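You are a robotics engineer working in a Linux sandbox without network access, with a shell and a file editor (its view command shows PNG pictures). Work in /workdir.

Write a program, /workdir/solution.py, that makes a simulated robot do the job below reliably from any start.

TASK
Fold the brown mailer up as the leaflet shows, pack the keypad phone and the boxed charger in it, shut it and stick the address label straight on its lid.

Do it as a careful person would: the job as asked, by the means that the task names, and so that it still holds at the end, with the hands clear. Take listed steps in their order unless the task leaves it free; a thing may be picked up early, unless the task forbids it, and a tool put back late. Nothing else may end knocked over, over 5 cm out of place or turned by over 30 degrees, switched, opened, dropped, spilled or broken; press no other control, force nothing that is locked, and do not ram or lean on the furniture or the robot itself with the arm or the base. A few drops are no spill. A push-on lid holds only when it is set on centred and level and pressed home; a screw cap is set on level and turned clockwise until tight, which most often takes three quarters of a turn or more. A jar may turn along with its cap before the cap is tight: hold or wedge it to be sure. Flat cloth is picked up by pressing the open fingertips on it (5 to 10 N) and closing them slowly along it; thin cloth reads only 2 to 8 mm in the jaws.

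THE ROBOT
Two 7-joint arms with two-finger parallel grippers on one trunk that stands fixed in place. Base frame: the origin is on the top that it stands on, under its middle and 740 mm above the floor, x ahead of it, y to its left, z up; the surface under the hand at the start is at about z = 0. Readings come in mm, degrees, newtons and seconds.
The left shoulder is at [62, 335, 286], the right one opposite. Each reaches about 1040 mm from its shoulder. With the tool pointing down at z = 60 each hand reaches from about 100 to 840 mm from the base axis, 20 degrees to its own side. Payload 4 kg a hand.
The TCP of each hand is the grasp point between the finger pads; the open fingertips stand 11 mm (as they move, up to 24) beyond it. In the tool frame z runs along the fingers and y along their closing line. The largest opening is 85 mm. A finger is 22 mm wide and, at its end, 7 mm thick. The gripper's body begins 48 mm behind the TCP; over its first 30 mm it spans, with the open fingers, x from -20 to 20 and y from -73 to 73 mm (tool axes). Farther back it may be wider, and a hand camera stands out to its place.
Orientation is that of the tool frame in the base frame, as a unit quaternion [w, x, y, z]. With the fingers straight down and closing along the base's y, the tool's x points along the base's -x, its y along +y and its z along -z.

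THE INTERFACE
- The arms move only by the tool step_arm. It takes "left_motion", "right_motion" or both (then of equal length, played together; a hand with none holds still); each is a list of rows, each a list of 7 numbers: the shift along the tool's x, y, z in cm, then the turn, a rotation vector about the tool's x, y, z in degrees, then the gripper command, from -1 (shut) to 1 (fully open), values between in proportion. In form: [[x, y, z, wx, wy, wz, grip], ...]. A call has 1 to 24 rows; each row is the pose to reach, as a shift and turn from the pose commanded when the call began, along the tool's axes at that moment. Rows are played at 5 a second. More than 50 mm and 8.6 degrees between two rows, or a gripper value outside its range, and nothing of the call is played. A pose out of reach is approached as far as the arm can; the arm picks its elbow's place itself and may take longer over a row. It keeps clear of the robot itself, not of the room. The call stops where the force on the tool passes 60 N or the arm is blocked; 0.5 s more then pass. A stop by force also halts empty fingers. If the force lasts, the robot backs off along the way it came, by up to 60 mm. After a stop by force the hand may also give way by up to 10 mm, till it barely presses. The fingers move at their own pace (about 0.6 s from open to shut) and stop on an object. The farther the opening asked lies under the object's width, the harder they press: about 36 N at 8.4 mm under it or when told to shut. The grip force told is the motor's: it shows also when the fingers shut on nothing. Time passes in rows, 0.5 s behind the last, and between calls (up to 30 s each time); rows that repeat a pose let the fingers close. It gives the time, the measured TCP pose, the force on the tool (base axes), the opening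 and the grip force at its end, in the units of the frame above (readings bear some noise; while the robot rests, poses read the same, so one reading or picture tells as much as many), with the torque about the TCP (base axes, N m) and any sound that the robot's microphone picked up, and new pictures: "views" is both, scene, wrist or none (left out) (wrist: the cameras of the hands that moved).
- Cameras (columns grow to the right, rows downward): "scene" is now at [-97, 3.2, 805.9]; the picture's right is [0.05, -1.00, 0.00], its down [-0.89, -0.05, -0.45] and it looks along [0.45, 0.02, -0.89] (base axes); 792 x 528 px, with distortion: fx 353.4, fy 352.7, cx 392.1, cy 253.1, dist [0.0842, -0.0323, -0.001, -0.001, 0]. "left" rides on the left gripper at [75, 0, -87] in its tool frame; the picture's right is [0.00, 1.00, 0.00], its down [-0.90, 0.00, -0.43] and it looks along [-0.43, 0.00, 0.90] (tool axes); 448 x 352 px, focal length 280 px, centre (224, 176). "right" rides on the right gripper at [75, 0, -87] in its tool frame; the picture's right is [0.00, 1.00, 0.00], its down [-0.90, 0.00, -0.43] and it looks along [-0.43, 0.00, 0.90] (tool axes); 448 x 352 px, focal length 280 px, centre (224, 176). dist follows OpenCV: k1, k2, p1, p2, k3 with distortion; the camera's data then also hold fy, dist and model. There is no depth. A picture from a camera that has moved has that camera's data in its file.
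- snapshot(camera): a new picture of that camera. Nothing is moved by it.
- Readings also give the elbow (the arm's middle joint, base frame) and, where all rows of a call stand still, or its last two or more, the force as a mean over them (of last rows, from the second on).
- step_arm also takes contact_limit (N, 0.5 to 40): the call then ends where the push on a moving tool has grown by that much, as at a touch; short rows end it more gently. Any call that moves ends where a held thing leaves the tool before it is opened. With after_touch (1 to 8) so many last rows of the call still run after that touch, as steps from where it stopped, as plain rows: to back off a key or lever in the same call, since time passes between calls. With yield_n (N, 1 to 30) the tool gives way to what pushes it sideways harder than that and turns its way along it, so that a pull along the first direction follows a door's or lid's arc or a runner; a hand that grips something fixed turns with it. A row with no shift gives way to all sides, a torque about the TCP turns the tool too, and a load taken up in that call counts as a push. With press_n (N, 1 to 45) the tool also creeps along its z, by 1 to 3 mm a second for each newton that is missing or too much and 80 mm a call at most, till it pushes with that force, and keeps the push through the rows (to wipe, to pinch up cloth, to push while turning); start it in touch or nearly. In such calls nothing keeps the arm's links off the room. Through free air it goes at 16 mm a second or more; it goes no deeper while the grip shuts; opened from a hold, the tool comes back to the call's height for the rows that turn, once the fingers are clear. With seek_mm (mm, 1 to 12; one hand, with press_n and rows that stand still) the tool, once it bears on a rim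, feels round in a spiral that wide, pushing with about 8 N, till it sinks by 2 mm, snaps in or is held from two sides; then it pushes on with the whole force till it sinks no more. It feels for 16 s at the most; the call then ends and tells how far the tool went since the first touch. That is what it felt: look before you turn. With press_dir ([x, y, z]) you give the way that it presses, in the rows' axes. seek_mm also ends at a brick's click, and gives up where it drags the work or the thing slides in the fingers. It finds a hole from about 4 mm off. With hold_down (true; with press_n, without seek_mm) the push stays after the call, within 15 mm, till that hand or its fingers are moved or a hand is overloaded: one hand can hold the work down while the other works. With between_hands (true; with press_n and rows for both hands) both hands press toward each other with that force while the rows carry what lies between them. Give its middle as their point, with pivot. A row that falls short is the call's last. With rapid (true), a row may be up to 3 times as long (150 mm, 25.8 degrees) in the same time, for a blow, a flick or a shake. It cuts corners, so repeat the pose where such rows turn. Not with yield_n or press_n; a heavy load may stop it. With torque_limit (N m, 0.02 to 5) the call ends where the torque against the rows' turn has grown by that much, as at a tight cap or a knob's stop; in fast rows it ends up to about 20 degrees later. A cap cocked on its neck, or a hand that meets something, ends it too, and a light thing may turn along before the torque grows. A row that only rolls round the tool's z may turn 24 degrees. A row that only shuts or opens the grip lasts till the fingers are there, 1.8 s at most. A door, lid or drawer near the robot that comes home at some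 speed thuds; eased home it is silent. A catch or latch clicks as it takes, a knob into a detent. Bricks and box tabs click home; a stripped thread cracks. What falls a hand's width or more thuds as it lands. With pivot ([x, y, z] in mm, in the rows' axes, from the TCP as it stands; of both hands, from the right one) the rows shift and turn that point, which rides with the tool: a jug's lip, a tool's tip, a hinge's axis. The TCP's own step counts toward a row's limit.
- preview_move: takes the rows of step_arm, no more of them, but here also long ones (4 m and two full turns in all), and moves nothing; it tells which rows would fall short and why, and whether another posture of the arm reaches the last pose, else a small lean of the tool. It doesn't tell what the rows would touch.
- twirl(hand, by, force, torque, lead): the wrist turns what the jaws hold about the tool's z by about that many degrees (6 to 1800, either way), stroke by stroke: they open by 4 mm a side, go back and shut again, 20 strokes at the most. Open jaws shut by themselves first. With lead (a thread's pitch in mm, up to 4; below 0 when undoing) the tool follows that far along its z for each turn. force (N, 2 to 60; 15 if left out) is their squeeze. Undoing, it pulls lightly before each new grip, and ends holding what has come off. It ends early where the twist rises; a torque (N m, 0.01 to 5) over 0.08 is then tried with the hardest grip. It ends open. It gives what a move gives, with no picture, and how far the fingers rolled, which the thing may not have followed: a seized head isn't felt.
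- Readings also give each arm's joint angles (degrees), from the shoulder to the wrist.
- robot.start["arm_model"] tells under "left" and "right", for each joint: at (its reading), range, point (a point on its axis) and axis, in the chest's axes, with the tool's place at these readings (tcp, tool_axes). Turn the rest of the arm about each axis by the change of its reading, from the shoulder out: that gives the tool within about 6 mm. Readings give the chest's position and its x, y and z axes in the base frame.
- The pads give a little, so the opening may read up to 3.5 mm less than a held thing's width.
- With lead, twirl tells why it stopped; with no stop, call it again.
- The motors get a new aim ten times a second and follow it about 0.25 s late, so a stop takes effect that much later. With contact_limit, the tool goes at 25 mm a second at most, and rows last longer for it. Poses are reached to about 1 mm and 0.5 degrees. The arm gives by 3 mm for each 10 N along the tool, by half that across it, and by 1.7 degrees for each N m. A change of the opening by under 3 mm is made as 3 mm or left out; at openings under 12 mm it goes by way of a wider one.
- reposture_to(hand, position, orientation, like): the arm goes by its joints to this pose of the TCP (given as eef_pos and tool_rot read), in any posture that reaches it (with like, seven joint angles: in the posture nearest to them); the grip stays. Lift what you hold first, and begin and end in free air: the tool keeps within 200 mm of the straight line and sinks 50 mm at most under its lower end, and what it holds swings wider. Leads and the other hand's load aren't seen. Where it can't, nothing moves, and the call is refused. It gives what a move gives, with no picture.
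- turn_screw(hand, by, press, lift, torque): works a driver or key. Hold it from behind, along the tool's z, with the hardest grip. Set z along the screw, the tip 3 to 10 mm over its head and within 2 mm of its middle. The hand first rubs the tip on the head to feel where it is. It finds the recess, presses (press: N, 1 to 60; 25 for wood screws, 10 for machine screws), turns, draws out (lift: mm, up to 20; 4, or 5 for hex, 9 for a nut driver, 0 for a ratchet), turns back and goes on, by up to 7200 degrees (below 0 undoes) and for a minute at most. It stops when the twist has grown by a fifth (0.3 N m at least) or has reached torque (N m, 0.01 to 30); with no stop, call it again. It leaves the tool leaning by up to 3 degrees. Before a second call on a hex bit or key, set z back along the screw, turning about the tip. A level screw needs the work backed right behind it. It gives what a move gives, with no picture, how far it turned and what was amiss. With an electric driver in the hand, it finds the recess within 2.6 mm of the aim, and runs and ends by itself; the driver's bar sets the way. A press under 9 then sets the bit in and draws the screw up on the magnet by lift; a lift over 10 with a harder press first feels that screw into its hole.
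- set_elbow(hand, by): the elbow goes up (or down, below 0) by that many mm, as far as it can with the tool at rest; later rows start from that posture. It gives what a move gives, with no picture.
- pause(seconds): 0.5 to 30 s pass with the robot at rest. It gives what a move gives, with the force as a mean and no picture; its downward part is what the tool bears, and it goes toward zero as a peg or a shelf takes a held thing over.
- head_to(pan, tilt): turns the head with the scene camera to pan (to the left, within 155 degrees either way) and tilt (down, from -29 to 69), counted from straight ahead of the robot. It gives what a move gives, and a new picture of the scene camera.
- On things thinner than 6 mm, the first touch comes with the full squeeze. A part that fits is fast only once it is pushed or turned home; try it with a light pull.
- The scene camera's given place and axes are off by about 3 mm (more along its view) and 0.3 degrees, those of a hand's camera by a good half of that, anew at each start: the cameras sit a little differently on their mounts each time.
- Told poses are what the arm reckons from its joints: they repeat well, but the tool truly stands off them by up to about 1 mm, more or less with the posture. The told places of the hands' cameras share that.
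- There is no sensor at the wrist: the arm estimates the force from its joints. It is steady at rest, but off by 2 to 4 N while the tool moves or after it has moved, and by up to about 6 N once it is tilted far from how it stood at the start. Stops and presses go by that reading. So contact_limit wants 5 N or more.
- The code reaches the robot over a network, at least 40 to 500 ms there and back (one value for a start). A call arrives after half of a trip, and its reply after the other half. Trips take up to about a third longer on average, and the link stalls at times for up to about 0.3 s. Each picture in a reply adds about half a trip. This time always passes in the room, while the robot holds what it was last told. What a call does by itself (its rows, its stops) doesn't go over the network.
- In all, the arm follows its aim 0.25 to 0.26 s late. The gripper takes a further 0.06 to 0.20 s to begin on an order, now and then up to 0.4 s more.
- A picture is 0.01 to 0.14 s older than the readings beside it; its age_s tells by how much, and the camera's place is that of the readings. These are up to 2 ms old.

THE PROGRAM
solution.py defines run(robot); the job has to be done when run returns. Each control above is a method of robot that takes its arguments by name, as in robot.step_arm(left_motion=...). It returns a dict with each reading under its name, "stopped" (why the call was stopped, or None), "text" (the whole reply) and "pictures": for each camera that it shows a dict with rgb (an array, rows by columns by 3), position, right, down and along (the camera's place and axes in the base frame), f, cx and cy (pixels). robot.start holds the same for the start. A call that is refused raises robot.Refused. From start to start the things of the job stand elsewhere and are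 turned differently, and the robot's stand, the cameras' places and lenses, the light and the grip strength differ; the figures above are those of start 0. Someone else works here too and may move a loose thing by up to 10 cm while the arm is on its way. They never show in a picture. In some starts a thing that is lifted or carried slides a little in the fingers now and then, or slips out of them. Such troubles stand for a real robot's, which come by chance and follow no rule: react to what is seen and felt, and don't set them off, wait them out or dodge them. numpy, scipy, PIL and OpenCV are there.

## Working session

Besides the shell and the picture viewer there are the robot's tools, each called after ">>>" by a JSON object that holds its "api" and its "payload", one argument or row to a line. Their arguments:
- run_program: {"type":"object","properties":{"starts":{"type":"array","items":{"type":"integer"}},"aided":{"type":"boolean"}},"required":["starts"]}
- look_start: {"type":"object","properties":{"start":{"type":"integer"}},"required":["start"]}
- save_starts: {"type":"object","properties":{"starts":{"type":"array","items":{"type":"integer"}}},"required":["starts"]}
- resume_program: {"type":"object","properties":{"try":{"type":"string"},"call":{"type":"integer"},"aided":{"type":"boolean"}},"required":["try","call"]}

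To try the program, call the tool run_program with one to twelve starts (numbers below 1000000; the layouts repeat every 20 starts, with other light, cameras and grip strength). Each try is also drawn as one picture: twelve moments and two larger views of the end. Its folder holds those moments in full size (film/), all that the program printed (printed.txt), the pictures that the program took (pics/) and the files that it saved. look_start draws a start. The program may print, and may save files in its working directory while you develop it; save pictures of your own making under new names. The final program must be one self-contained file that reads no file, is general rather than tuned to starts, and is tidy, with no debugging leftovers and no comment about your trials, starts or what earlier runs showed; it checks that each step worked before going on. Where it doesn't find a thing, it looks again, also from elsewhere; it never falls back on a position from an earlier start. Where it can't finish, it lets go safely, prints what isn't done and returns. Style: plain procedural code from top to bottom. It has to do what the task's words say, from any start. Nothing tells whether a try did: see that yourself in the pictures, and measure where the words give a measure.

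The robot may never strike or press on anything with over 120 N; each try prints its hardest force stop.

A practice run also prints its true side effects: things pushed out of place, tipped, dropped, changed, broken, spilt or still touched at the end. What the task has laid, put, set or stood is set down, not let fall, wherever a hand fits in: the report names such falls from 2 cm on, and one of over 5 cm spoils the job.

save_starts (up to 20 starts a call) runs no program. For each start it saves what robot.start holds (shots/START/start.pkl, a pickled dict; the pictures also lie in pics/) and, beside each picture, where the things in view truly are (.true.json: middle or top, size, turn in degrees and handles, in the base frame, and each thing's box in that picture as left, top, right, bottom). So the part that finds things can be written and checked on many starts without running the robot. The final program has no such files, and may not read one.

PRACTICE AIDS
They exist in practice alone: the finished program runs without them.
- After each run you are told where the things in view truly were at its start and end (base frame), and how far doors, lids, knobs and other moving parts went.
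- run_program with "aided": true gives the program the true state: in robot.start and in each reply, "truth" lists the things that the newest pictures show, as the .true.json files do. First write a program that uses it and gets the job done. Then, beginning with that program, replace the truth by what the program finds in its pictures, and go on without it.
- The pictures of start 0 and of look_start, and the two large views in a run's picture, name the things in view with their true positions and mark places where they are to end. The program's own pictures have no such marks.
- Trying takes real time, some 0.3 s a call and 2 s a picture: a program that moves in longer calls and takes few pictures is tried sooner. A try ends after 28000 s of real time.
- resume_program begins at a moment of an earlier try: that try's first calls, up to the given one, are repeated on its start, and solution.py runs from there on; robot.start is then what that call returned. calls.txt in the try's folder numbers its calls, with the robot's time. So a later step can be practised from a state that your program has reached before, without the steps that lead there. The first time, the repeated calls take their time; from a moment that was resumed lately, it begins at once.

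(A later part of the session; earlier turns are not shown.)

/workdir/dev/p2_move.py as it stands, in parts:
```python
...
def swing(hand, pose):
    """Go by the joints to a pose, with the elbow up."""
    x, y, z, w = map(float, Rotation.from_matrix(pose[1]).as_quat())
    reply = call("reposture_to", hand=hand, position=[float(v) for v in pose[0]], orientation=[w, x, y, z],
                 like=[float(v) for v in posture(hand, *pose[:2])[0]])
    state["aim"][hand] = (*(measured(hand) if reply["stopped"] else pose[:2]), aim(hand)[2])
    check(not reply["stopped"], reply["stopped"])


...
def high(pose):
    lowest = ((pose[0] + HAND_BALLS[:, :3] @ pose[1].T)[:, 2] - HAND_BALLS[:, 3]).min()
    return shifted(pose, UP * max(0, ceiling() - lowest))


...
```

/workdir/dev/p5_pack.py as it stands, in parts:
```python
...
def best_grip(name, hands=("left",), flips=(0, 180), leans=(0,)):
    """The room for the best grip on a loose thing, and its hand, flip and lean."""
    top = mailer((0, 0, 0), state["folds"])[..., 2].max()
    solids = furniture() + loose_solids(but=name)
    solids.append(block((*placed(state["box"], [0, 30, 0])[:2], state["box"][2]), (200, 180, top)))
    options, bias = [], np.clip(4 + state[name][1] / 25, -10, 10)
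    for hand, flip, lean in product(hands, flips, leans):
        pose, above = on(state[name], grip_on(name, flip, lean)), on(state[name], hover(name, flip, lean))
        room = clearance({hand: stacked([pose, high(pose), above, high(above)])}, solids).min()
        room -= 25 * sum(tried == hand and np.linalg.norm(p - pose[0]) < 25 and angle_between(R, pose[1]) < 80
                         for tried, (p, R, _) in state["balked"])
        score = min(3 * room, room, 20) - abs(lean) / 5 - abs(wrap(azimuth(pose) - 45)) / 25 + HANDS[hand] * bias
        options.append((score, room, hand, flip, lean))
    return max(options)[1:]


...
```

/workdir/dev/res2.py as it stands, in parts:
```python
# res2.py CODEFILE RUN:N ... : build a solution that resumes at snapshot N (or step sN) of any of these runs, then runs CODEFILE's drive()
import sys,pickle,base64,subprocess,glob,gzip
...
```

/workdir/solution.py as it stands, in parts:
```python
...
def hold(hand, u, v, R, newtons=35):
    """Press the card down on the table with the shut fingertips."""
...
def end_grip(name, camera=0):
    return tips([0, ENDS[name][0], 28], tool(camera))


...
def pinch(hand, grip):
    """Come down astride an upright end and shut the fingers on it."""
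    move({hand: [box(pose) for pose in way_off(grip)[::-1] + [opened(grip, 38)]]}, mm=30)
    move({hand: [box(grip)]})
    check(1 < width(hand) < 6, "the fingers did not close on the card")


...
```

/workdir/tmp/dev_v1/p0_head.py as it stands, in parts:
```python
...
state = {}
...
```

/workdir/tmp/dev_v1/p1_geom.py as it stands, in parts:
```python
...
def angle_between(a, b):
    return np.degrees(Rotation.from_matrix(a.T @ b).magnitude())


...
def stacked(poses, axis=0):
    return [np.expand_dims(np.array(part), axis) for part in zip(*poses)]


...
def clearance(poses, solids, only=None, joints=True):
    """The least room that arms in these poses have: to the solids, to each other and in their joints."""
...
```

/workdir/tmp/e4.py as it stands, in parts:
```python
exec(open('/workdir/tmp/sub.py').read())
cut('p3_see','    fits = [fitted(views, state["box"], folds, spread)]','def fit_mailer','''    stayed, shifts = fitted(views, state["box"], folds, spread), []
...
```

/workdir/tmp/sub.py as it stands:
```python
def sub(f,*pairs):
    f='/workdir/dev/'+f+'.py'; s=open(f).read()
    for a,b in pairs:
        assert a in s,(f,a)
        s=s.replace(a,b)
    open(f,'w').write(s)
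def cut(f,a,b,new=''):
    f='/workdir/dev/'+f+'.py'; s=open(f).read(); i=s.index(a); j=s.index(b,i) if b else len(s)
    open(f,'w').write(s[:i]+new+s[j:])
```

```bash
cd /workdir && python3 - <<'E'
exec(open('/workdir/tmp/sub.py').read())
sub('p5_pack',
('''        room = clearance({hand: stacked([pose, high(pose), above, high(above)])}, solids).min()
        room -= 25 * sum(tried == hand and np.linalg.norm(p - pose[0]) < 25 and angle_between(R, pose[1]) < 80
                         for tried, (p, R, _) in state["balked"])
        score = min(3 * room, room, 20) - abs(lean) / 5''','''        balks = sum(tried == hand and np.linalg.norm(p - pose[0]) < 25 and angle_between(R, pose[1]) < 80
                    for tried, (p, R, _) in state["balked"])
        room = clearance({hand: stacked([pose, high(pose), above, high(above)])}, solids).min() - 25 * balks
        score = min(3 * room, room, 20) - 8 * balks - abs(lean) / 5'''),
('''    """The room for the best grip on a loose thing, and its hand, flip and lean."""''','''    """The room for the best grip on a loose thing, and its hand, flip and lean. Grips that have failed count less."""'''))
E
grep -l "passed its limit" runs/0[56]*/log.txt; grep -B7 -A5 "passed its limit" runs/066_start309/log.txt | head -30 | cut -c1-200; sed -n '/^def hold_pose/,/^def outline/p;/^def pusher/,/^def raise_lid/p' dev/p4_fold.py
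```

```text
runs/050_start141/log.txt
runs/050_start146/log.txt
runs/053_start158/log.txt
runs/053_start165/log.txt
runs/055_start165/log.txt
runs/056_start197/log.txt
runs/056_start199/log.txt
runs/058_start5/log.txt
runs/063_start236/log.txt
runs/064_start243/log.txt
runs/064_start255/log.txt
runs/066_start309/log.txt
m91 >raise_lid t162 R[ -0 -11 103] F[0 1 0] w0.0 e7
m92 >raise_lid t167 L~[ -0 227 103] F[-0 -1 0] w0.0 e6
m93 >raise_lid t168 L[ -1 227 97] F[-1 -1 1] w38.1 e6 R[ -1 -12 18] F[ 0 -0 0] w0.0 e7
L96 raise_lid [ 334. -131. -10.] err[-0.2 2.6 0.1] 162:13 A0.98 FW80 TF83
m97 hold t169 R[ 0 -11 3] F[-3 -2 28] w0.0 e5
m98 pinch t171 L[ 0 221 29] F[-0 0 -0] w38.1 e6
m99 pinch t172 L[ 0 221 28] F[-0 -0 -1] w2.8 e6
!! m99 pinch ['stopped in row 1 (right hand): the force on the tool passed its limit at 60 N (the readings are from after the stop); the commanded pose is now the me']
!! Trying again: stopped in row 1 (right hand): the force on the tool passed its limit at 60 N (the readings are from after the stop); the commanded pose is now the measured one
m100 withdraw t173 L[ 0 221 28] F[-0 -0 -1] w16.8 e6
m101 withdraw t175 L[ 0 220 103] F[-2 -1 -1] w16.8 e6
m102 withdraw t175 R[ 0 -12 3] F[ 2 -0 1] w0.0 e5
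m103 withdraw t177 R[ 0 -12 78] F[-0 0 -1] w0.0 e9
m104 >rest t178 R[ -0 -12 103] F[ 0 -1 0] w0.0 e8
def hold_pose(u, v, R, gap=0):
    return tips([u, v, 3 + gap + half_extent(UP, R)], R)


def hold(hand, u, v, R, newtons=35):
    """Press the card down on the table with the shut fingertips."""
    touch = box(hold_pose(u, v, R))
    give = touch[1] @ np.diag([0.25, 0.25, 0.43]) @ touch[1].T @ -UP
    move({hand: [touch, shifted(touch, give * newtons)]}, mm=12)
    missing = newtons - force(hand)[2]
    if abs(missing) > 8:
        move({hand: [shifted(aim(hand), give * np.clip(missing, -15, 25))]}, mm=6)
    check(force(hand)[2] > newtons / 2, "the holding hand found no support")


def let_go(hand):
    move({hand: [shifted(aim(hand), UP * 26)]}, mm=13)


def end_grip(name, camera=0):
    return tips([0, ENDS[name][0], 28], tool(camera))


def way_off(grip):
    """The open hand's way off an upright end that a grip is on: up, and out past the flap of an upright lid."""
    out, dodge = np.sign(grip[0][1]), 26 if state["locked"] and angle("lid") > -12 else 6
    return [opened(shifted(grip, vec(0, out * v, z)), 38) for v, z in ((3, 0), (6, 44), (dodge, 54), (dodge, 68))]


def pinch(hand, grip):
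    """Come down astride an upright end and shut the fingers on it."""
    move({hand: [box(pose) for pose in way_off(grip)[::-1] + [opened(grip, 38)]]}, mm=30)
    move({hand: [box(grip)]})
    check(1 < width(hand) < 6, "the fingers did not close on the card")


def release(hand, grip):
    move({hand: [box(grip)]})
    move({hand: [box(opened(grip, 38))]})
    move({hand: [box(pose) for pose in way_off(grip)]}, mm=30)


def outline(folds):
def pusher(hinge, out, degrees, length, overlap, R, opening=0, y=0):
    """The pose in which a fingertip bears on the outside of a panel that stands at an angle."""
    c, s = cos_sin(degrees)
    along, normal, finger = out * c + UP * s, out * s - UP * c, -R[:, 2]
    edge = hinge + along * length + normal * 1.5
    if finger @ normal < 0:
        across = unit(out - finger * (out @ finger))
        point = edge - finger * overlap + across * half_extent(across, R)
    else:
        point = edge - along * overlap + normal * half_extent(normal, R)
    point[2] = max(point[2], 1.5 + half_extent(UP, R))
    return tips(point, R, opening, y)


def on_edge(hinge, out, degrees, radius, R):
    """The pose in which the fingertips' inner corner is on an arc round a crease."""
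    c, s = cos_sin(degrees)
    return tips(hinge * [1, 1, 0] + out * (half_extent(out, R) + radius * c) + UP * (radius * s - 2 + half_extent(UP, R)), R)


def peel(hand, hinge, out, length, R):
    """Lift a flat panel by the friction on its edge, till its crease takes a set. Tells whether the edge held."""
    def at(degrees, squeeze):
        return box(on_edge(hinge, out, degrees, length - squeeze, R))

    def push():
        return (force(hand) - slack) @ yawed(state["box"][2]) @ out

    move({hand: [shifted(at(0, -12), UP * 25), shifted(at(0, -9), UP * 4), at(0, -9)]}, mm=25)
    slack = force(hand)
    move({hand: [at(0, -1), at(0, 8), at(0, 8)]}, mm=12)
    squeeze = 8 + np.clip((15 - push()) / 2.3, -2, 6)
    move({hand: [at(degrees, squeeze) for degrees in range(0, 51, 5)]}, mm=7)
    held = push() > 6
    move({hand: [at(50, -20)]}, mm=15)
    return held


def scoop(hand, hinge, out, length, R, last, overlap=12, dwell=6):
    """Get under a panel that is off the table, push it over to an angle and let the crease set."""
    clear = hinge + out * (length + 24)
    way = [raised(tips(clear, R), aim(hand)[0][2]), tips(clear + UP * (2 + half_extent(UP, R)), R)]
    way += [pusher(hinge, out, a, length, overlap, R) for a in [*range(10, last - 5, 15), last]]
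    move({hand: [box(pose) for pose in way]})
    pause(dwell)
    move({hand: [box(pusher(hinge, out, a, length, overlap, R)) for a in np.linspace(last, last / 2, 5)[1:]]})


def plan_end(name):
    """Choose hands, places and leans for raising an end panel wherever the blank lies."""
    v, way, length = ENDS[name]
    out, options = vec(0, way, 0), []
    for u in (-62, -28, 28, 62):
        hinge = vec(u, v, 1.5)
        holds = [(u, v - 78 * way, tool(camera, 32 * cos_sin(toward)[0], -32 * way * cos_sin(toward)[1]))
                 for toward in (20, 55, 90, 125, 160) for camera in range(0, 360, 30)]
        holding = stacked([box(hold_pose(*h)) for h in holds])
        coming = {hand: clearance({hand: (holding[0][0] + UP * 85, holding[1][0])}, furniture()) for hand in HANDS}
        for worker, camera, lean in product(HANDS, (FRONT, BACK, 0, 180), (0, 20)):
            upright, leaning = tool(camera), tool(camera, 0, lean * way)
            work = [on_edge(hinge, out, 0, length + 12, upright), on_edge(hinge, out, 50, length - 10, upright)]
            work += [pusher(hinge, out, a, length, 12, leaning) for a in (50, 141)]
            work.append(tips(hinge + out * (length + 24), leaning))
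            poses = {worker: stacked(map(box, work), 1), OTHER[worker]: holding}
            room = np.minimum(clearance(poses, furniture() + loose_solids()).min(0), coming[OTHER[worker]])
            rolls = abs(wrap(camera + state["box"][2])) + np.degrees(np.arccos(holding[1][0, :, 0, 0]))
            score = np.minimum(room, 25) - rolls / 20
            options.append((score.max(), worker, hinge, upright, leaning, holds[score.argmax()]))
    return max(options, key=lambda option: option[0])


def raise_end(name):
    """Stand up the front wall or the tuck flap, while the other hand holds the blank down."""
    if name in state["folds"]:
        return
    _, worker, hinge, upright, leaning, holding = plan_end(name)
    holder, out, length = OTHER[worker], vec(0, ENDS[name][1], 0), ENDS[name][2]
    approach({holder: hold_pose(*holding, gap=15), worker: shifted(on_edge(hinge, out, 0, length + 15, upright), UP * 45)})
    hold(holder, *holding)
    check(any(peel(worker, hinge, out, length, upright) for _ in range(3)), f"the {name} did not come up")
    state["pending"] = [{name: WALL_REST}]
    scoop(worker, hinge, out, length, leaning, 141)
    let_go(holder)
    move({worker: [raised(aim(worker), 120)]})
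    confirm(worker)


def raise_first_end():
    if not state["folds"]:
        raise_end(max(ENDS, key=lambda name: plan_end(name)[0]))


def raise_second_end():
    """Lay the blank with its lid to the left, and raise the end that still lies flat."""
    stances = [{"left": pusher(vec(0, 54, 1.5), vec(0, 1, 0), 0, 195, 0, tool(0, 0, 25))},
               {"left": end_grip("flap"), "right": hold_pose(0, -12, tool(0))}]
    for name, (v, way, length) in ENDS.items():
        hinge, out, hand, R = vec(-28, v, 1.5), vec(0, way, 0), hand_at(way), tool(0, 0, 10 * way)
        if name not in state["folds"]:
            stances += [{hand: pose, OTHER[hand]: hold_pose(-28, v - 78 * way, tool(-60 * way, 0, -32 * way))} for pose in (
                tips(hinge + out * (length + 24), R), pusher(hinge, out, 141, length, 12, R))]
    arrange(0, stances)
    for name in ENDS:
        raise_end(name)


def raise_lid():
```

```bash
cd /workdir && for f in $(grep -l "passed its limit" runs/0[56]*/log.txt); do echo $f $(grep "passed its limit" $f | grep -v Trying | sed 's/\[.stopped in//; s/: the force.*//' | tr '\n' ' '); done; sed -n '/^def raise_lid/,/^def fold_back_wall/p' dev/p4_fold.py; for d in runs/06[3-6]*; do grep -A3 "hold t" $d/log.txt | grep -A2 "hold t.* R\[ *-\?[01] -1[12]" | sed 's/ t[0-9]* / /; s/ e[0-9]*//' | head -3 | tr '\n' ' ' ; echo; done | grep . | awk 'NR%5==0' | cut -c1-150; awk '$1>85 && $1<135' runs/067_start1002/calls.txt | tr '\n' ';' | sed 's/ s step_arm//g; s/reposture_to/R/g; s/snapshot/S/g'
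```

```text
runs/050_start141/log.txt !! m234 roll_side row 10 (right hand) !! m235 roll_side row 7 (right hand) !! m236 roll_side row 6 (right hand)
runs/050_start146/log.txt !! m129 pinch row 1 (right hand)
runs/053_start158/log.txt !! m268 roll_side row 10 (right hand)
runs/053_start165/log.txt !! m331 roll_side row 10 (left hand) !! m332 roll_side row 6 (left hand)
runs/055_start165/log.txt !! m309 drive row 1 (left hand)
runs/056_start197/log.txt !! m32 peel row 10 (right hand)
runs/056_start199/log.txt !! m243 roll_side row 8 (right hand) !! m244 roll_side row 7 (right hand) !! m246 roll_side row 11 (right hand)
runs/058_start5/log.txt !! m14 run ['stopped (right hand)
runs/063_start236/log.txt !! m99 pinch row 1 (right hand)
runs/064_start243/log.txt !! m345 raise_side ['stopped (left hand)
runs/064_start255/log.txt !! m483 shut row 6 (right hand)
runs/066_start309/log.txt !! m99 pinch row 1 (right hand)
def raise_lid():
    """Lift the lid by its tuck flap till the back wall's crease sets, then push it up from below."""
    def lifted(degrees):
        c, s = cos_sin(degrees)
        R = tool(0, 0, -degrees / 2.5)
        return box(tips(hinge + vec(0, c, s) * 167.4 - R[:, 2] * 26.5, R))

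    if "back wall" in state["folds"]:
        return
    hinge, out, holding = vec(0, 54, 1.5), vec(0, 1, 0), (0, -12, tool(0))
    approach({"right": hold_pose(*holding, gap=15), "left": way_off(end_grip("flap"))[-1]})
    hold("right", *holding, 25)
    pinch("left", end_grip("flap"))
    move({"left": [lifted(a) for a in (10, 20, 30, 40, 40, 40, 40, 30, 18)]})
    check(width("left") > 1, "the flap slipped")
    move({"left": [opened(lifted(18), 36), shifted(opened(lifted(18), 36), UP * 50)]})
    move({"left": [box(tips([0, 262, 115], tool(0, 0, 25)))]})
    state["pending"] = [{"back wall": 32}]
    scoop("left", hinge, out, 169, tool(0, 0, 25), 70, overlap=14, dwell=3)
    let_go("right")
    move({"left": [box(tips([0, 250, 170], tool(0, 0, 10)))]})
    confirm(*HANDS)


def fold_back_wall():
m127 hold R[ 0 -12 3] F[-2 -4 24] w0.0 m128 pinch L[ 0 221 29] F[-1 -1 -1] w38.0 m129 pinch L[ 0 222 28] F[-0 2 -1] w3.3 
m157 hold R[ -0 -12 2] F[-5 -1 24] w0.0 m158 pinch L[ -0 221 29] F[-1 -0 0] w38.2 m159 pinch L[ -0 220 28] F[-2 -2 0] w2.9 
m110 hold R[ 0 -12 3] F[-5 -7 22] w0.0 m111 pinch L[ 0 222 29] F[-0 0 1] w38.1 m112 pinch L[ 0 222 28] F[ 1 -0 2] w2.7 
m113 hold R[ 0 -12 3] F[-4 -3 22] w0.0 m114 pinch L[ 0 221 30] F[-0 0 -1] w38.0 m115 pinch L[ 0 221 28] F[-1 -0 -0] w2.9 
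m96 hold R[ -0 -12 3] F[-5 -4 22] w0.0 m97 pinch L[ -0 222 29] F[-2 1 0] w38.1 m98 pinch L[ -0 222 28] F[-1 1 0] w2.7 
m119 hold R[ -0 -12 2] F[-5 -3 24] w0.0 m120 pinch L[ -0 222 29] F[-2 3 0] w38.0 m121 pinch L[ -0 222 27] F[-1 3 -0] w3.2 
m96 hold R[ 0 -12 3] F[-3 -2 26] w0.0 m97 pinch L[ 0 222 29] F[ 0 0 -1] w38.1 m98 pinch L[ 0 222 28] F[-0 1 -1] w2.7 
m102 hold R[ -0 -12 3] F[-5 -5 20] w0.0 m103 pinch L[ -0 221 29] F[ 0 1 -0] w38.1 m104 pinch L[ -0 221 28] F[ 0 0 -1] w2.7 
m87 hold R[ -0 -12 2] F[-4 -4 23] w0.0 m88 pinch L[ -1 222 29] F[-1 2 2] w37.9 m89 pinch L[ 0 221 28] F[-1 1 1] w2.9 
86 209.4 s S;87 211.6;88 213.1;89 214.7;90 217.8;91 219.1;92 223.0;93 229.9 s pause;94 231.5;95 232.8;96 234.8;97 235.2 s S;98 235.7 s S;99 238.2;100 240.3 s R;101 242.4 s R;102 247.8 s R;103 249.1;104 250.3;105 252.7 s R;106 253.9;107 254.3 s S;108 254.8 s S;109 255.4 s S;110 257.3;111 259.4;112 260.9;113 261.9;114 263.6;115 264.8;116 266.5;117 267.7;118 269.0;119 271.3;120 272.3;121 273.7;122 274.1 s S;123 274.6 s S;124 275.1 s S;125 277.7;126 278.8;127 280.3;128 282.4;129 282.8 s S;130 283.3 s S;131 283.9 s S;132 285.8;133 287.8;134 289.3;
```

```bash
cd /workdir && python3 - <<'E'
exec(open('/workdir/tmp/sub.py').read())
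sub('p4_fold',('''    hold("right", *holding, 25)
    pinch("left", end_grip("flap"))
''','''    pinch("left", end_grip("flap"))
    hold("right", *holding, 25)
'''))
E
cat dev/p[0-8]_*.py > solution.py && cp solution.py tmp/final_v2.py && python3 -m pyflakes solution.py 2>&1 | head; python3 -c "import solution"; diff tmp/final_v1.py solution.py
```

```text
python3.13: No module named pyflakes
442,445c442,447
< def perch(hand, near, busy=()):
<     """A high waiting pose near a point, clear of the furniture, of the other hand and of its poses to come."""
<     places = [(point + UP * z, tool(camera), 0) for point in grid(near, (180, 180), 45) for z in (255, 330)
<               for camera in (0, azimuth(aim(hand)))]
---
> def perch(hand, near, busy=(), toward=-np.inf):
>     """A high waiting pose near a point, clear of the furniture, of the other hand and of its poses to come.
> 
>     The fingers point straight down, or toward a height at that point."""
>     places = [(point + UP * z, tool(camera, *np.degrees(np.arctan2(point[:2] - near, z - toward))), 0)
>               for point in grid(near, (180, 180), 45) for z in (255, 330) for camera in (0, azimuth(aim(hand)))]
1098d1099
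<     hold("right", *holding, 25)
1099a1101
>     hold("right", *holding, 25)
1367c1369
<     """The room for the best grip on a loose thing, and its hand, flip and lean."""
---
>     """The room for the best grip on a loose thing, and its hand, flip and lean. Grips that have failed count less."""
1374,1376c1376,1379
<         room = clearance({hand: stacked([pose, high(pose), above, high(above)])}, solids).min()
<         room -= 25 * state["unreached"].count((hand, flip))
<         score = min(3 * room, room, 20) - abs(lean) / 5 - abs(wrap(azimuth(pose) - 45)) / 25 + HANDS[hand] * bias
---
>         balks = sum(tried == hand and np.linalg.norm(p - pose[0]) < 25 and angle_between(R, pose[1]) < 80
>                     for tried, (p, R, _) in state["balked"])
>         room = clearance({hand: stacked([pose, high(pose), above, high(above)])}, solids).min() - 25 * balks
>         score = min(3 * room, room, 20) - 8 * balks - abs(lean) / 5 - abs(wrap(azimuth(pose) - 45)) / 25 + HANDS[hand] * bias
1389c1392
<     state["unreached"].append((hand, flip))
---
>     state["balked"].append((hand, on(state[name], snug)))
1392d1394
<     state["unreached"].clear()
1394c1396
<     spot = find(name, look(hand), before, (30, 30))
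---
>     spot = find(name, look(hand), before, (30, 30)) or find(name, look(OTHER[hand], "scene"), before, (8, 8))
1402a1405
>     state["balked"].clear()
1412,1413c1415,1416
< def set_down(hand, way, play):
<     """Lower what a hand carries along a way till it touches, and open the fingers by some play."""
---
> def set_down(hand, way, play, early=9):
>     """Lower what a hand carries along a way till it touches, so much early at most, and open the fingers by some play."""
1417c1420
<     check(aim(hand)[0][2] < way[-1][0][2] + 9, f"the {state['load']} met something on its way down")
---
>     check(aim(hand)[0][2] < way[-1][0][2] + early, f"the {state['load']} met something on its way down")
1423,1425c1426,1428
<     """Stand what a hand carries on the table."""
<     travel({hand: opened(shifted(grip, UP * 25), aim(hand)[2])})
<     set_down(hand, [grip], 14)
---
>     """Stand what a hand carries on the table; it may have slid down in the fingers."""
>     travel({hand: opened(shifted(grip, UP * 30), aim(hand)[2])})
>     set_down(hand, [grip], 14, early=22)
1653,1654c1656,1657
< def look_at_label(views):
<     spot = find("label", views, state["label"], (30, 30))
---
> def look_at_label(hand):
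>     spot = find("label", look(hand), state["label"], (30, 30)) or find("label", look(*HANDS, "scene"), state["label"], (30, 30))
1663c1666
<     above = perch(hand, state["label"][:2])
---
>     above = perch(hand, state["label"][:2], toward=FEEDER_TOP)
1666c1669
<     look_at_label(look(hand))
---
>     look_at_label(hand)
1672,1673c1675,1676
<     slack, far_edge = force(hand), placed(state["label"], [-55 * style[0], 0, FEEDER_TOP])
<     axis = yawed(state["label"][2]) @ vec(0, -style[0], 0)
---
>     state.update(load="label", source=(hand, way[-1]))
>     far_edge, axis = placed(state["label"], [-55 * style[0], 0, FEEDER_TOP]), yawed(state["label"][2]) @ vec(0, -style[0], 0)
1676,1678c1679,1681
<     check(np.linalg.norm(force(hand) - slack) < 9, "the feeder did not let go of the label")
<     state.update(load="label", source=(hand, way[-1]))
<     move({hand: [shifted(way[-1], UP * 45), raised(way[-1], 200)]}, mm=25)
---
>     move({hand: [shifted(way[-1], UP * 45)]}, mm=10, contact_limit=20)
>     move({hand: [raised(way[-1], 200)]}, mm=25)
>     check(width(hand) > 0.1, "the label slipped")
1741c1744
<     state.update(robot=robot, reading=robot.start, folds={}, pending=[], locked=[], packed=[], unreached=[], load=None,
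---
>     state.update(robot=robot, reading=robot.start, folds={}, pending=[], locked=[], packed=[], balked=[], load=None,
```

>>> {"api": "run_program", "payload": {
  "starts": [1036,1037,1038,1039,1040,1041,1042,1043,1044,1045,1046,1047]
}}

```text
start 1036: the program ran to its end; ended at 1190 s after 559 calls; force stops 0; side effects: none; picture: runs/075_start1036/film.png
truly, at the start (base frame, mm): brown mailer middle [400.0, 33.0, 2.0], turned -102.0 degrees; keypad phone middle [161.0, 197.0, 8.0], turned -154.0 degrees; brown mailer inside top [404.0, 32.0, 3.0], turned -102.0 degrees; boxed charger middle [180.0, 412.0, 12.0], turned -1.0 degrees; address label middle [179.0, -230.0, 75.0], turned -118.0 degrees; brown mailer right back ear middle [457.0, -101.0, 2.0], turned to 0.0 degrees (shut 90.0, open 0.0); brown mailer right outer wall middle [372.0, -94.0, 2.0], turned to -0.0 degrees (shut 90.0, open 0.0); brown mailer right wall top middle [365.0, -128.0, 2.0], turned to 0.0 degrees (shut 90.0, open 0.0); brown mailer right lid wing middle [542.0, -111.0, 2.0], turned to 0.0 degrees (shut 90.0, open 0.0); brown mailer right inner wall middle [358.0, -162.0, 2.0], turned to 0.0 degrees (shut 90.0, open 0.0); brown mailer back wall middle [484.0, 15.0, 2.0], turned to -0.0 degrees (shut 90.0, open 0.0); brown mailer lid middle [566.0, -3.0, 2.0], turned to -0.0 degrees (shut 90.0, open 0.0); brown mailer right front ear middle [293.0, -65.0, 2.0], turned to -0.0 degrees (shut 90.0, open 0.0); brown mailer front wall middle [317.0, 51.0, 2.0], turned to 0.0 degrees (shut 90.0, open 0.0); brown mailer tuck flap middle [644.0, -21.0, 2.0], turned to -0.0 degrees (shut 90.0, open 0.0); leaflet middle [639.0, 406.0, 133.0], turned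 -89.0 degrees
truly, at the end (base frame, mm): address label middle [397.0, 5.0, 64.0], turned 91.0 degrees; brown mailer left wall top middle [398.0, -98.0, 65.0], turned to 87.8 degrees (shut 90.0, open 0.0); brown mailer right wall top middle [394.0, 93.0, 65.0], turned to 86.2 degrees (shut 90.0, open 0.0); brown mailer left outer wall middle [398.0, -101.0, 33.0], turned to 89.6 degrees (shut 90.0, open 0.0); brown mailer right outer wall middle [394.0, 96.0, 33.0], turned to 89.6 degrees (shut 90.0, open 0.0); brown mailer left lid wing middle [397.0, -87.0, 39.0], turned to 97.1 degrees (shut 90.0, open 0.0); brown mailer left inner wall middle [398.0, -94.0, 34.0], turned to 91.6 degrees (shut 90.0, open 0.0); brown mailer right lid wing middle [393.0, 81.0, 39.0], turned to 97.5 degrees (shut 90.0, open 0.0); brown mailer right inner wall middle [394.0, 89.0, 34.0], turned to 93.1 degrees (shut 90.0, open 0.0); label feeder middle [212.0, -248.0, 38.0], turned -118.0 degrees; brown mailer lid middle [396.0, -3.0, 62.0], turned to 91.2 degrees (shut 90.0, open 0.0); brown mailer back wall middle [343.0, -4.0, 33.0], turned to 91.2 degrees (shut 90.0, open 0.0); brown mailer tuck flap middle [447.0, -1.0, 32.0], turned to 88.4 degrees (shut 90.0, open 0.0); brown mailer front wall middle [450.0, -1.0, 33.0], turned to 89.2 degrees (shut 90.0, open 0.0); leaflet middle [639.0, 406.0, 133.0], turned -89.0 degrees
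truly, parts that move: brown mailer right back ear turns from 90 (shut) to 0 (open) degrees: 0 at the start, -44 to 165.7 on the way, 89.5 at the end; brown mailer right outer wall turns from 90 (shut) to 0 (open) degrees: -0 at the start, -0 to 90.5 on the way, 89.6 at the end; brown mailer right wall top turns from 90 (shut) to 0 (open) degrees: 0 at the start, -0.8 to 92.5 on the way, 86.2 at the end; brown mailer right lid wing turns from 90 (shut) to 0 (open) degrees: 0 at the start, -0.2 to 167.3 on the way, 97.5 at the end; brown mailer right inner wall turns from 90 (shut) to 0 (open) degrees: 0 at the start, 0 to 109.2 on the way, 93.1 at the end; brown mailer back wall turns from 90 (shut) to 0 (open) degrees: -0 at the start, -0.1 to 152.2 on the way, 91.2 at the end; brown mailer lid turns from 90 (shut) to 0 (open) degrees: -0 at the start, -51.1 to 91.5 on the way, 91.2 at the end; brown mailer right front ear turns from 90 (shut) to 0 (open) degrees: -0 at the start, -2.5 to 159.6 on the way, 89.5 at the end
Done.

start 1037: the program ran to its end; ended at 1354 s after 601 calls; force stops 0; side effects: none; picture: runs/075_start1037/film.png
truly, at the start (base frame, mm): brown mailer middle [397.0, -177.0, 2.0], turned -111.0 degrees; keypad phone middle [154.0, 209.0, 8.0], turned 18.0 degrees; brown mailer inside top [401.0, -178.0, 3.0], turned -111.0 degrees; boxed charger middle [118.0, -7.0, 12.0], turned 63.0 degrees; address label middle [352.0, -510.0, 75.0], turned -68.0 degrees; brown mailer left front ear middle [361.0, -36.0, 2.0], turned to -0.0 degrees (shut 90.0, open 0.0); brown mailer left outer wall middle [444.0, -55.0, 2.0], turned to -0.0 degrees (shut 90.0, open 0.0); brown mailer left wall top middle [457.0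, -23.0, 2.0], turned to 0.0 degrees (shut 90.0, open 0.0); brown mailer left inner wall middle [469.0, 9.0, 2.0], turned to 0.0 degrees (shut 90.0, open 0.0); brown mailer front wall middle [318.0, -146.0, 2.0], turned to 0.0 degrees (shut 90.0, open 0.0); label feeder middle [386.0, -497.0, 38.0], turned -68.0 degrees; brown mailer left back ear middle [518.0, -96.0, 2.0], turned to 0.0 degrees (shut 90.0, open 0.0); brown mailer back wall middle [477.0, -208.0, 2.0], turned to -0.0 degrees (shut 90.0, open 0.0); brown mailer right front ear middle [276.0, -257.0, 2.0], turned to -0.0 degrees (shut 90.0, open 0.0); brown mailer left lid wing middle [595.0, -135.0, 2.0], turned to 0.0 degrees (shut 90.0, open 0.0); brown mailer right outer wall middle [350.0, -298.0, 2.0], turned to -0.0 degrees (shut 90.0, open 0.0)
truly, at the end (base frame, mm): address label middle [398.0, 9.0, 64.0], turned 90.0 degrees; brown mailer right wall top middle [397.0, 96.0, 65.0], turned to 89.8 degrees (shut 90.0, open 0.0); brown mailer left wall top middle [397.0, -95.0, 65.0], turned to 88.7 degrees (shut 90.0, open 0.0); brown mailer right outer wall middle [397.0, 99.0, 33.0], turned to 89.6 degrees (shut 90.0, open 0.0); brown mailer left outer wall middle [397.0, -98.0, 33.0], turned to 89.6 degrees (shut 90.0, open 0.0); brown mailer right lid wing middle [396.0, 84.0, 40.0], turned to 98.3 degrees (shut 90.0, open 0.0); brown mailer left lid wing middle [396.0, -84.0, 39.0], turned to 95.6 degrees (shut 90.0, open 0.0); brown mailer right inner wall middle [397.0, 92.0, 34.0], turned to 89.5 degrees (shut 90.0, open 0.0); brown mailer left inner wall middle [397.0, -91.0, 34.0], turned to 90.6 degrees (shut 90.0, open 0.0); leaflet middle [607.0, 208.0, 133.0], turned -86.0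 degrees; brown mailer lid middle [397.0, 0.0, 62.0], turned to 91.0 degrees (shut 90.0, open 0.0); brown mailer back wall middle [344.0, 0.0, 33.0], turned to 91.2 degrees (shut 90.0, open 0.0); brown mailer tuck flap middle [448.0, 0.0, 32.0], turned to 88.6 degrees (shut 90.0, open 0.0); brown mailer front wall middle [451.0, 0.0, 33.0], turned to 89.2 degrees (shut 90.0, open 0.0); label feeder middle [387.0, -497.0, 38.0], turned -68.0 degrees
truly, parts that move: brown mailer left front ear turns from 90 (shut) to 0 (open) degrees: -0 at the start, -3.7 to 160.3 on the way, 89.6 at the end; brown mailer left outer wall turns from 90 (shut) to 0 (open) degrees: -0 at the start, -0 to 90.5 on the way, 89.6 at the end; brown mailer left wall top turns from 90 (shut) to 0 (open) degrees: 0 at the start, 0 to 91.5 on the way, 88.7 at the end; brown mailer left inner wall turns from 90 (shut) to 0 (open) degrees: 0 at the start, 0 to 109.3 on the way, 90.6 at the end; brown mailer front wall turns from 90 (shut) to 0 (open) degrees: 0 at the start, 0 to 136.5 on the way, 89.2 at the end; brown mailer left back ear turns from 90 (shut) to 0 (open) degrees: 0 at the start, -54.8 to 159.3 on the way, 89.5 at the end; brown mailer back wall turns from 90 (shut) to 0 (open) degrees: -0 at the start, -0 to 155.1 on the way, 91.2 at the end; brown mailer right front ear turns from 90 (shut) to 0 (open) degrees: -0 at the start, -3.7 to 162.1 on the way, 89.5 at the end
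Done.

start 1038: the program ran to its end; ended at 1024 s after 533 calls; force stops 0; side effects: none; picture: runs/075_start1038/film.png
truly, at the start (base frame, mm): brown mailer middle [441.0, -66.0, 2.0], turned 104.0 degrees; keypad phone middle [205.0, 146.0, 8.0], turned 143.0 degrees; brown mailer inside top [437.0, -67.0, 3.0], turned 104.0 degrees; boxed charger middle [422.0, 321.0, 12.0], turned 157.0 degrees; address label middle [240.0, -404.0, 75.0], turned -70.0 degrees; leaflet middle [642.0, 308.0, 133.0], turned -91.0 degrees; brown mailer right inner wall middle [394.0, 127.0, 2.0], turned to 0.0 degrees (shut 90.0, open 0.0); brown mailer right front ear middle [495.0, 69.0, 2.0], turned to -0.0 degrees (shut 90.0, open 0.0); brown mailer right wall top middle [402.0, 94.0, 2.0], turned to 0.0 degrees (shut 90.0, open 0.0); brown mailer right outer wall middle [410.0, 60.0, 2.0], turned to -0.0 degrees (shut 90.0, open 0.0); brown mailer left back ear middle [387.0, -201.0, 2.0], turned to 0.0 degrees (shut 90.0, open 0.0); brown mailer left outer wall middle [472.0, -192.0, 2.0], turned to -0.0 degrees (shut 90.0, open 0.0); brown mailer left wall top middle [480.0, -226.0, 2.0], turned to 0.0 degrees (shut 90.0, open 0.0); brown mailer left inner wall middle [488.0, -260.0, 2.0], turned to 0.0 degrees (shut 90.0, open 0.0); brown mailer right back ear middle [331.0, 30.0, 2.0], turned to 0.0 degrees (shut 90.0, open 0.0); brown mailer left lid wing middle [302.0, -213.0, 2.0], turned to 0.0 degrees (shut 90.0, open 0.0)
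truly, at the end (base frame, mm): address label middle [398.0, 5.0, 64.0], turned 92.0 degrees; brown mailer left wall top middle [401.0, -97.0, 65.0], turned to 86.6 degrees (shut 90.0, open 0.0); brown mailer right wall top middle [394.0, 93.0, 65.0], turned to 86.1 degrees (shut 90.0, open 0.0); brown mailer left outer wall middle [401.0, -100.0, 33.0], turned to 89.6 degrees (shut 90.0, open 0.0); brown mailer right outer wall middle [394.0, 97.0, 33.0], turned to 89.6 degrees (shut 90.0, open 0.0); brown mailer left lid wing middle [399.0, -87.0, 39.0], turned to 95.0 degrees (shut 90.0, open 0.0); brown mailer left inner wall middle [401.0, -93.0, 34.0], turned to 92.7 degrees (shut 90.0, open 0.0); brown mailer right inner wall middle [394.0, 90.0, 34.0], turned to 93.2 degrees (shut 90.0, open 0.0); label feeder middle [275.0, -391.0, 38.0], turned -70.0 degrees; brown mailer lid middle [397.0, -2.0, 62.0], turned to 91.2 degrees (shut 90.0, open 0.0); brown mailer back wall middle [344.0, -4.0, 33.0], turned to 91.2 degrees (shut 90.0, open 0.0); leaflet middle [642.0, 308.0, 133.0], turned -91.0 degrees; brown mailer tuck flap middle [449.0, 0.0, 32.0], turned to 88.4 degrees (shut 90.0, open 0.0); brown mailer front wall middle [452.0, 0.0, 33.0], turned to 89.2 degrees (shut 90.0, open 0.0)
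truly, parts that move: brown mailer right inner wall turns from 90 (shut) to 0 (open) degrees: 0 at the start, 0 to 109.8 on the way, 93.2 at the end; brown mailer right front ear turns from 90 (shut) to 0 (open) degrees: -0 at the start, -6.9 to 161 on the way, 89.6 at the end; brown mailer right wall top turns from 90 (shut) to 0 (open) degrees: 0 at the start, -0.7 to 92.1 on the way, 86.1 at the end; brown mailer right outer wall turns from 90 (shut) to 0 (open) degrees: -0 at the start, -0 to 90.5 on the way, 89.6 at the end; brown mailer left back ear turns from 90 (shut) to 0 (open) degrees: 0 at the start, -52.4 to 159.5 on the way, 89.5 at the end; brown mailer left outer wall turns from 90 (shut) to 0 (open) degrees: -0 at the start, -0 to 90.4 on the way, 89.6 at the end; brown mailer left wall top turns from 90 (shut) to 0 (open) degrees: 0 at the start, 0 to 93.1 on the way, 86.6 at the end; brown mailer left inner wall turns from 90 (shut) to 0 (open) degrees: 0 at the start, 0 to 109.5 on the way, 92.7 at the end
Done.

start 1039: the program ran to its end; ended at 1099 s after 550 calls; force stops 0; side effects: none; picture: runs/075_start1039/film.png
truly, at the start (base frame, mm): brown mailer middle [315.0, 219.0, 2.0], turned 65.0 degrees; keypad phone middle [247.0, 473.0, 8.0], turned 1.0 degrees; brown mailer inside top [311.0, 220.0, 3.0], turned 65.0 degrees; boxed charger middle [425.0, 512.0, 12.0], turned -100.0 degrees; address label middle [203.0, -204.0, 75.0], turned -124.0 degrees; leaflet middle [632.0, 484.0, 133.0], turned -91.0 degrees; brown mailer left front ear middle [340.0, 75.0, 2.0], turned to -0.0 degrees (shut 90.0, open 0.0); brown mailer left outer wall middle [259.0, 101.0, 2.0], turned to -0.0 degrees (shut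 90.0, open 0.0); brown mailer left wall top middle [244.0, 70.0, 2.0], turned to 0.0 degrees (shut 90.0, open 0.0); brown mailer front wall middle [392.0, 182.0, 2.0], turned to 0.0 degrees (shut 90.0, open 0.0); brown mailer left inner wall middle [229.0, 39.0, 2.0], turned to 0.0 degrees (shut 90.0, open 0.0); brown mailer right inner wall middle [400.0, 398.0, 2.0], turned to 0.0 degrees (shut 90.0, open 0.0); brown mailer left back ear middle [188.0, 148.0, 2.0], turned to 0.0 degrees (shut 90.0, open 0.0); brown mailer right wall top middle [386.0, 367.0, 2.0], turned to 0.0 degrees (shut 90.0, open 0.0); brown mailer back wall middle [237.0, 255.0, 2.0], turned to -0.0 degrees (shut 90.0, open 0.0); brown mailer right front ear middle [442.0, 290.0, 2.0], turned to -0.0 degrees (shut 90.0, open 0.0)
truly, at the end (base frame, mm): address label middle [416.0, 3.0, 65.0], turned -91.0 degrees; brown mailer left wall top middle [413.0, -97.0, 65.0], turned to 88.1 degrees (shut 90.0, open 0.0); brown mailer right wall top middle [415.0, 93.0, 64.0], turned to 91.1 degrees (shut 90.0, open 0.0); label feeder middle [234.0, -224.0, 38.0], turned -124.0 degrees; brown mailer left outer wall middle [413.0, -101.0, 33.0], turned to 89.6 degrees (shut 90.0, open 0.0); brown mailer left lid wing middle [412.0, -87.0, 40.0], turned to 95.0 degrees (shut 90.0, open 0.0); brown mailer right outer wall middle [416.0, 96.0, 33.0], turned to 89.6 degrees (shut 90.0, open 0.0); brown mailer left inner wall middle [413.0, -94.0, 34.0], turned to 91.3 degrees (shut 90.0, open 0.0); brown mailer right lid wing middle [415.0, 81.0, 40.0], turned to 98.3 degrees (shut 90.0, open 0.0); brown mailer right inner wall middle [415.0, 89.0, 33.0], turned to 88.2 degrees (shut 90.0, open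 0.0); brown mailer left front ear middle [443.0, -98.0, 32.0], turned to 89.5 degrees (shut 90.0, open 0.0); brown mailer right front ear middle [446.0, 92.0, 32.0], turned to 89.5 degrees (shut 90.0, open 0.0); brown mailer lid middle [414.0, -2.0, 63.0], turned to 90.6 degrees (shut 90.0, open 0.0); brown mailer back wall middle [361.0, -1.0, 33.0], turned to 91.2 degrees (shut 90.0, open 0.0); brown mailer tuck flap middle [466.0, -3.0, 33.0], turned to 89.0 degrees (shut 90.0, open 0.0); brown mailer front wall middle [469.0, -3.0, 33.0], turned to 89.2 degrees (shut 90.0, open 0.0)
truly, parts that move: brown mailer left front ear turns from 90 (shut) to 0 (open) degrees: -0 at the start, -3.4 to 158.6 on the way, 89.5 at the end; brown mailer left outer wall turns from 90 (shut) to 0 (open) degrees: -0 at the start, -0 to 90.4 on the way, 89.6 at the end; brown mailer left wall top turns from 90 (shut) to 0 (open) degrees: 0 at the start, 0 to 92 on the way, 88.1 at the end; brown mailer front wall turns from 90 (shut) to 0 (open) degrees: 0 at the start, 0 to 136.3 on the way, 89.2 at the end; brown mailer left inner wall turns from 90 (shut) to 0 (open) degrees: 0 at the start, 0 to 111 on the way, 91.3 at the end; brown mailer right inner wall turns from 90 (shut) to 0 (open) degrees: 0 at the start, 0 to 109.8 on the way, 88.2 at the end; brown mailer left back ear turns from 90 (shut) to 0 (open) degrees: 0 at the start, -21.5 to 158.9 on the way, 89.5 at the end; brown mailer right wall top turns from 90 (shut) to 0 (open) degrees: 0 at the start, -0.9 to 92.1 on the way, 91.1 at the end
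Done.

start 1040: the program ran to its end; ended at 1175 s after 572 calls; force stops 0; side effects: none; picture: runs/075_start1040/film.png
truly, at the start (base frame, mm): brown mailer middle [214.0, 145.0, 2.0], turned -125.0 degrees; keypad phone middle [553.0, 226.0, 8.0], turned -118.0 degrees; brown mailer inside top [218.0, 143.0, 3.0], turned -125.0 degrees; boxed charger middle [470.0, 371.0, 12.0], turned -157.0 degrees; address label middle [132.0, -198.0, 75.0], turned -117.0 degrees; brown mailer tuck flap middle [418.0, 0.0, 2.0], turned to -0.0 degrees (shut 90.0, open 0.0); brown mailer lid middle [352.0, 47.0, 2.0], turned to -0.0 degrees (shut 90.0, open 0.0); brown mailer right lid wing middle [289.0, -43.0, 2.0], turned to 0.0 degrees (shut 90.0, open 0.0); brown mailer back wall middle [284.0, 95.0, 2.0], turned to -0.0 degrees (shut 90.0, open 0.0); brown mailer left lid wing middle [416.0, 136.0, 2.0], turned to 0.0 degrees (shut 90.0, open 0.0); brown mailer right back ear middle [214.0, 0.0, 2.0], turned to 0.0 degrees (shut 90.0, open 0.0); brown mailer left back ear middle [352.0, 193.0, 2.0], turned to 0.0 degrees (shut 90.0, open 0.0); brown mailer left inner wall middle [330.0, 307.0, 2.0], turned to 0.0 degrees (shut 90.0, open 0.0); brown mailer right outer wall middle [139.0, 39.0, 2.0], turned to -0.0 degrees (shut 90.0, open 0.0); label feeder middle [165.0, -215.0, 38.0], turned -117.0 degrees; brown mailer right wall top middle [119.0, 11.0, 2.0], turned to 0.0 degrees (shut 90.0, open 0.0)
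truly, at the end (base frame, mm): address label middle [366.0, 51.0, 64.0], turned -90.0 degrees; brown mailer right wall top middle [366.0, 138.0, 65.0], turned to 89.3 degrees (shut 90.0, open 0.0); brown mailer right outer wall middle [366.0, 141.0, 33.0], turned to 89.6 degrees (shut 90.0, open 0.0); brown mailer right lid wing middle [365.0, 126.0, 39.0], turned to 100.0 degrees (shut 90.0, open 0.0); brown mailer right inner wall middle [366.0, 134.0, 34.0], turned to 90.1 degrees (shut 90.0, open 0.0); brown mailer left wall top middle [367.0, -52.0, 65.0], turned to 84.6 degrees (shut 90.0, open 0.0); brown mailer lid middle [366.0, 43.0, 62.0], turned to 91.3 degrees (shut 90.0, open 0.0); label feeder middle [165.0, -215.0, 38.0], turned -117.0 degrees; brown mailer left outer wall middle [367.0, -56.0, 33.0], turned to 89.6 degrees (shut 90.0, open 0.0); brown mailer left inner wall middle [367.0, -48.0, 34.0], turned to 94.8 degrees (shut 90.0, open 0.0); brown mailer left lid wing middle [366.0, -42.0, 39.0], turned to 95.3 degrees (shut 90.0, open 0.0); brown mailer front wall middle [421.0, 43.0, 33.0], turned to 89.2 degrees (shut 90.0, open 0.0); brown mailer tuck flap middle [418.0, 43.0, 32.0], turned to 88.3 degrees (shut 90.0, open 0.0); brown mailer back wall middle [313.0, 43.0, 33.0], turned to 91.2 degrees (shut 90.0, open 0.0); leaflet middle [746.0, 123.0, 133.0], turned -135.0 degrees
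truly, parts that move: brown mailer tuck flap turns from 90 (shut) to 0 (open) degrees: -0 at the start, -0 to 140.3 on the way, 88.3 at the end; brown mailer lid turns from 90 (shut) to 0 (open) degrees: -0 at the start, -52.8 to 91.5 on the way, 91.3 at the end; brown mailer right lid wing turns from 90 (shut) to 0 (open) degrees: 0 at the start, -1 to 170.9 on the way, 100 at the end; brown mailer back wall turns from 90 (shut) to 0 (open) degrees: -0 at the start, -0.1 to 153.3 on the way, 91.2 at the end; brown mailer left lid wing turns from 90 (shut) to 0 (open) degrees: 0 at the start, 0 to 165.6 on the way, 95.3 at the end; brown mailer right back ear turns from 90 (shut) to 0 (open) degrees: 0 at the start, -48.4 to 163.3 on the way, 89.5 at the end; brown mailer left back ear turns from 90 (shut) to 0 (open) degrees: 0 at the start, -23.4 to 158.4 on the way, 89.5 at the end; brown mailer left inner wall turns from 90 (shut) to 0 (open) degrees: 0 at the start, 0 to 110.4 on the way, 94.8 at the end
Done.

start 1041: the program ran to its end; ended at 959 s after 534 calls; force stops 0; side effects: none; picture: runs/075_start1041/film.png
truly, at the start (base frame, mm): brown mailer middle [349.0, 45.0, 2.0], turned 157.0 degrees; keypad phone middle [338.0, 489.0, 8.0], turned 8.0 degrees; brown mailer inside top [347.0, 42.0, 3.0], turned 157.0 degrees; boxed charger middle [409.0, 345.0, 12.0], turned 83.0 degrees; address label middle [433.0, -237.0, 75.0], turned -90.0 degrees; leaflet middle [641.0, 465.0, 133.0], turned -90.0 degrees; brown mailer back wall middle [315.0, -33.0, 2.0], turned to -0.0 degrees (shut 90.0, open 0.0); brown mailer left back ear middle [425.0, -79.0, 2.0], turned to 0.0 degrees (shut 90.0, open 0.0); brown mailer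 left outer wall middle [469.0, -6.0, 2.0], turned to -0.0 degrees (shut 90.0, open 0.0); brown mailer lid middle [282.0, -111.0, 2.0], turned to -0.0 degrees (shut 90.0, open 0.0); brown mailer left lid wing middle [384.0, -154.0, 2.0], turned to 0.0 degrees (shut 90.0, open 0.0); brown mailer left wall top middle [501.0, -19.0, 2.0], turned to 0.0 degrees (shut 90.0, open 0.0); brown mailer front wall middle [382.0, 124.0, 2.0], turned to 0.0 degrees (shut 90.0, open 0.0); brown mailer left inner wall middle [532.0, -33.0, 2.0], turned to 0.0 degrees (shut 90.0, open 0.0); brown mailer left front ear middle [491.0, 76.0, 2.0], turned to -0.0 degrees (shut 90.0, open 0.0); label feeder middle [470.0, -237.0, 38.0], turned -90.0 degrees
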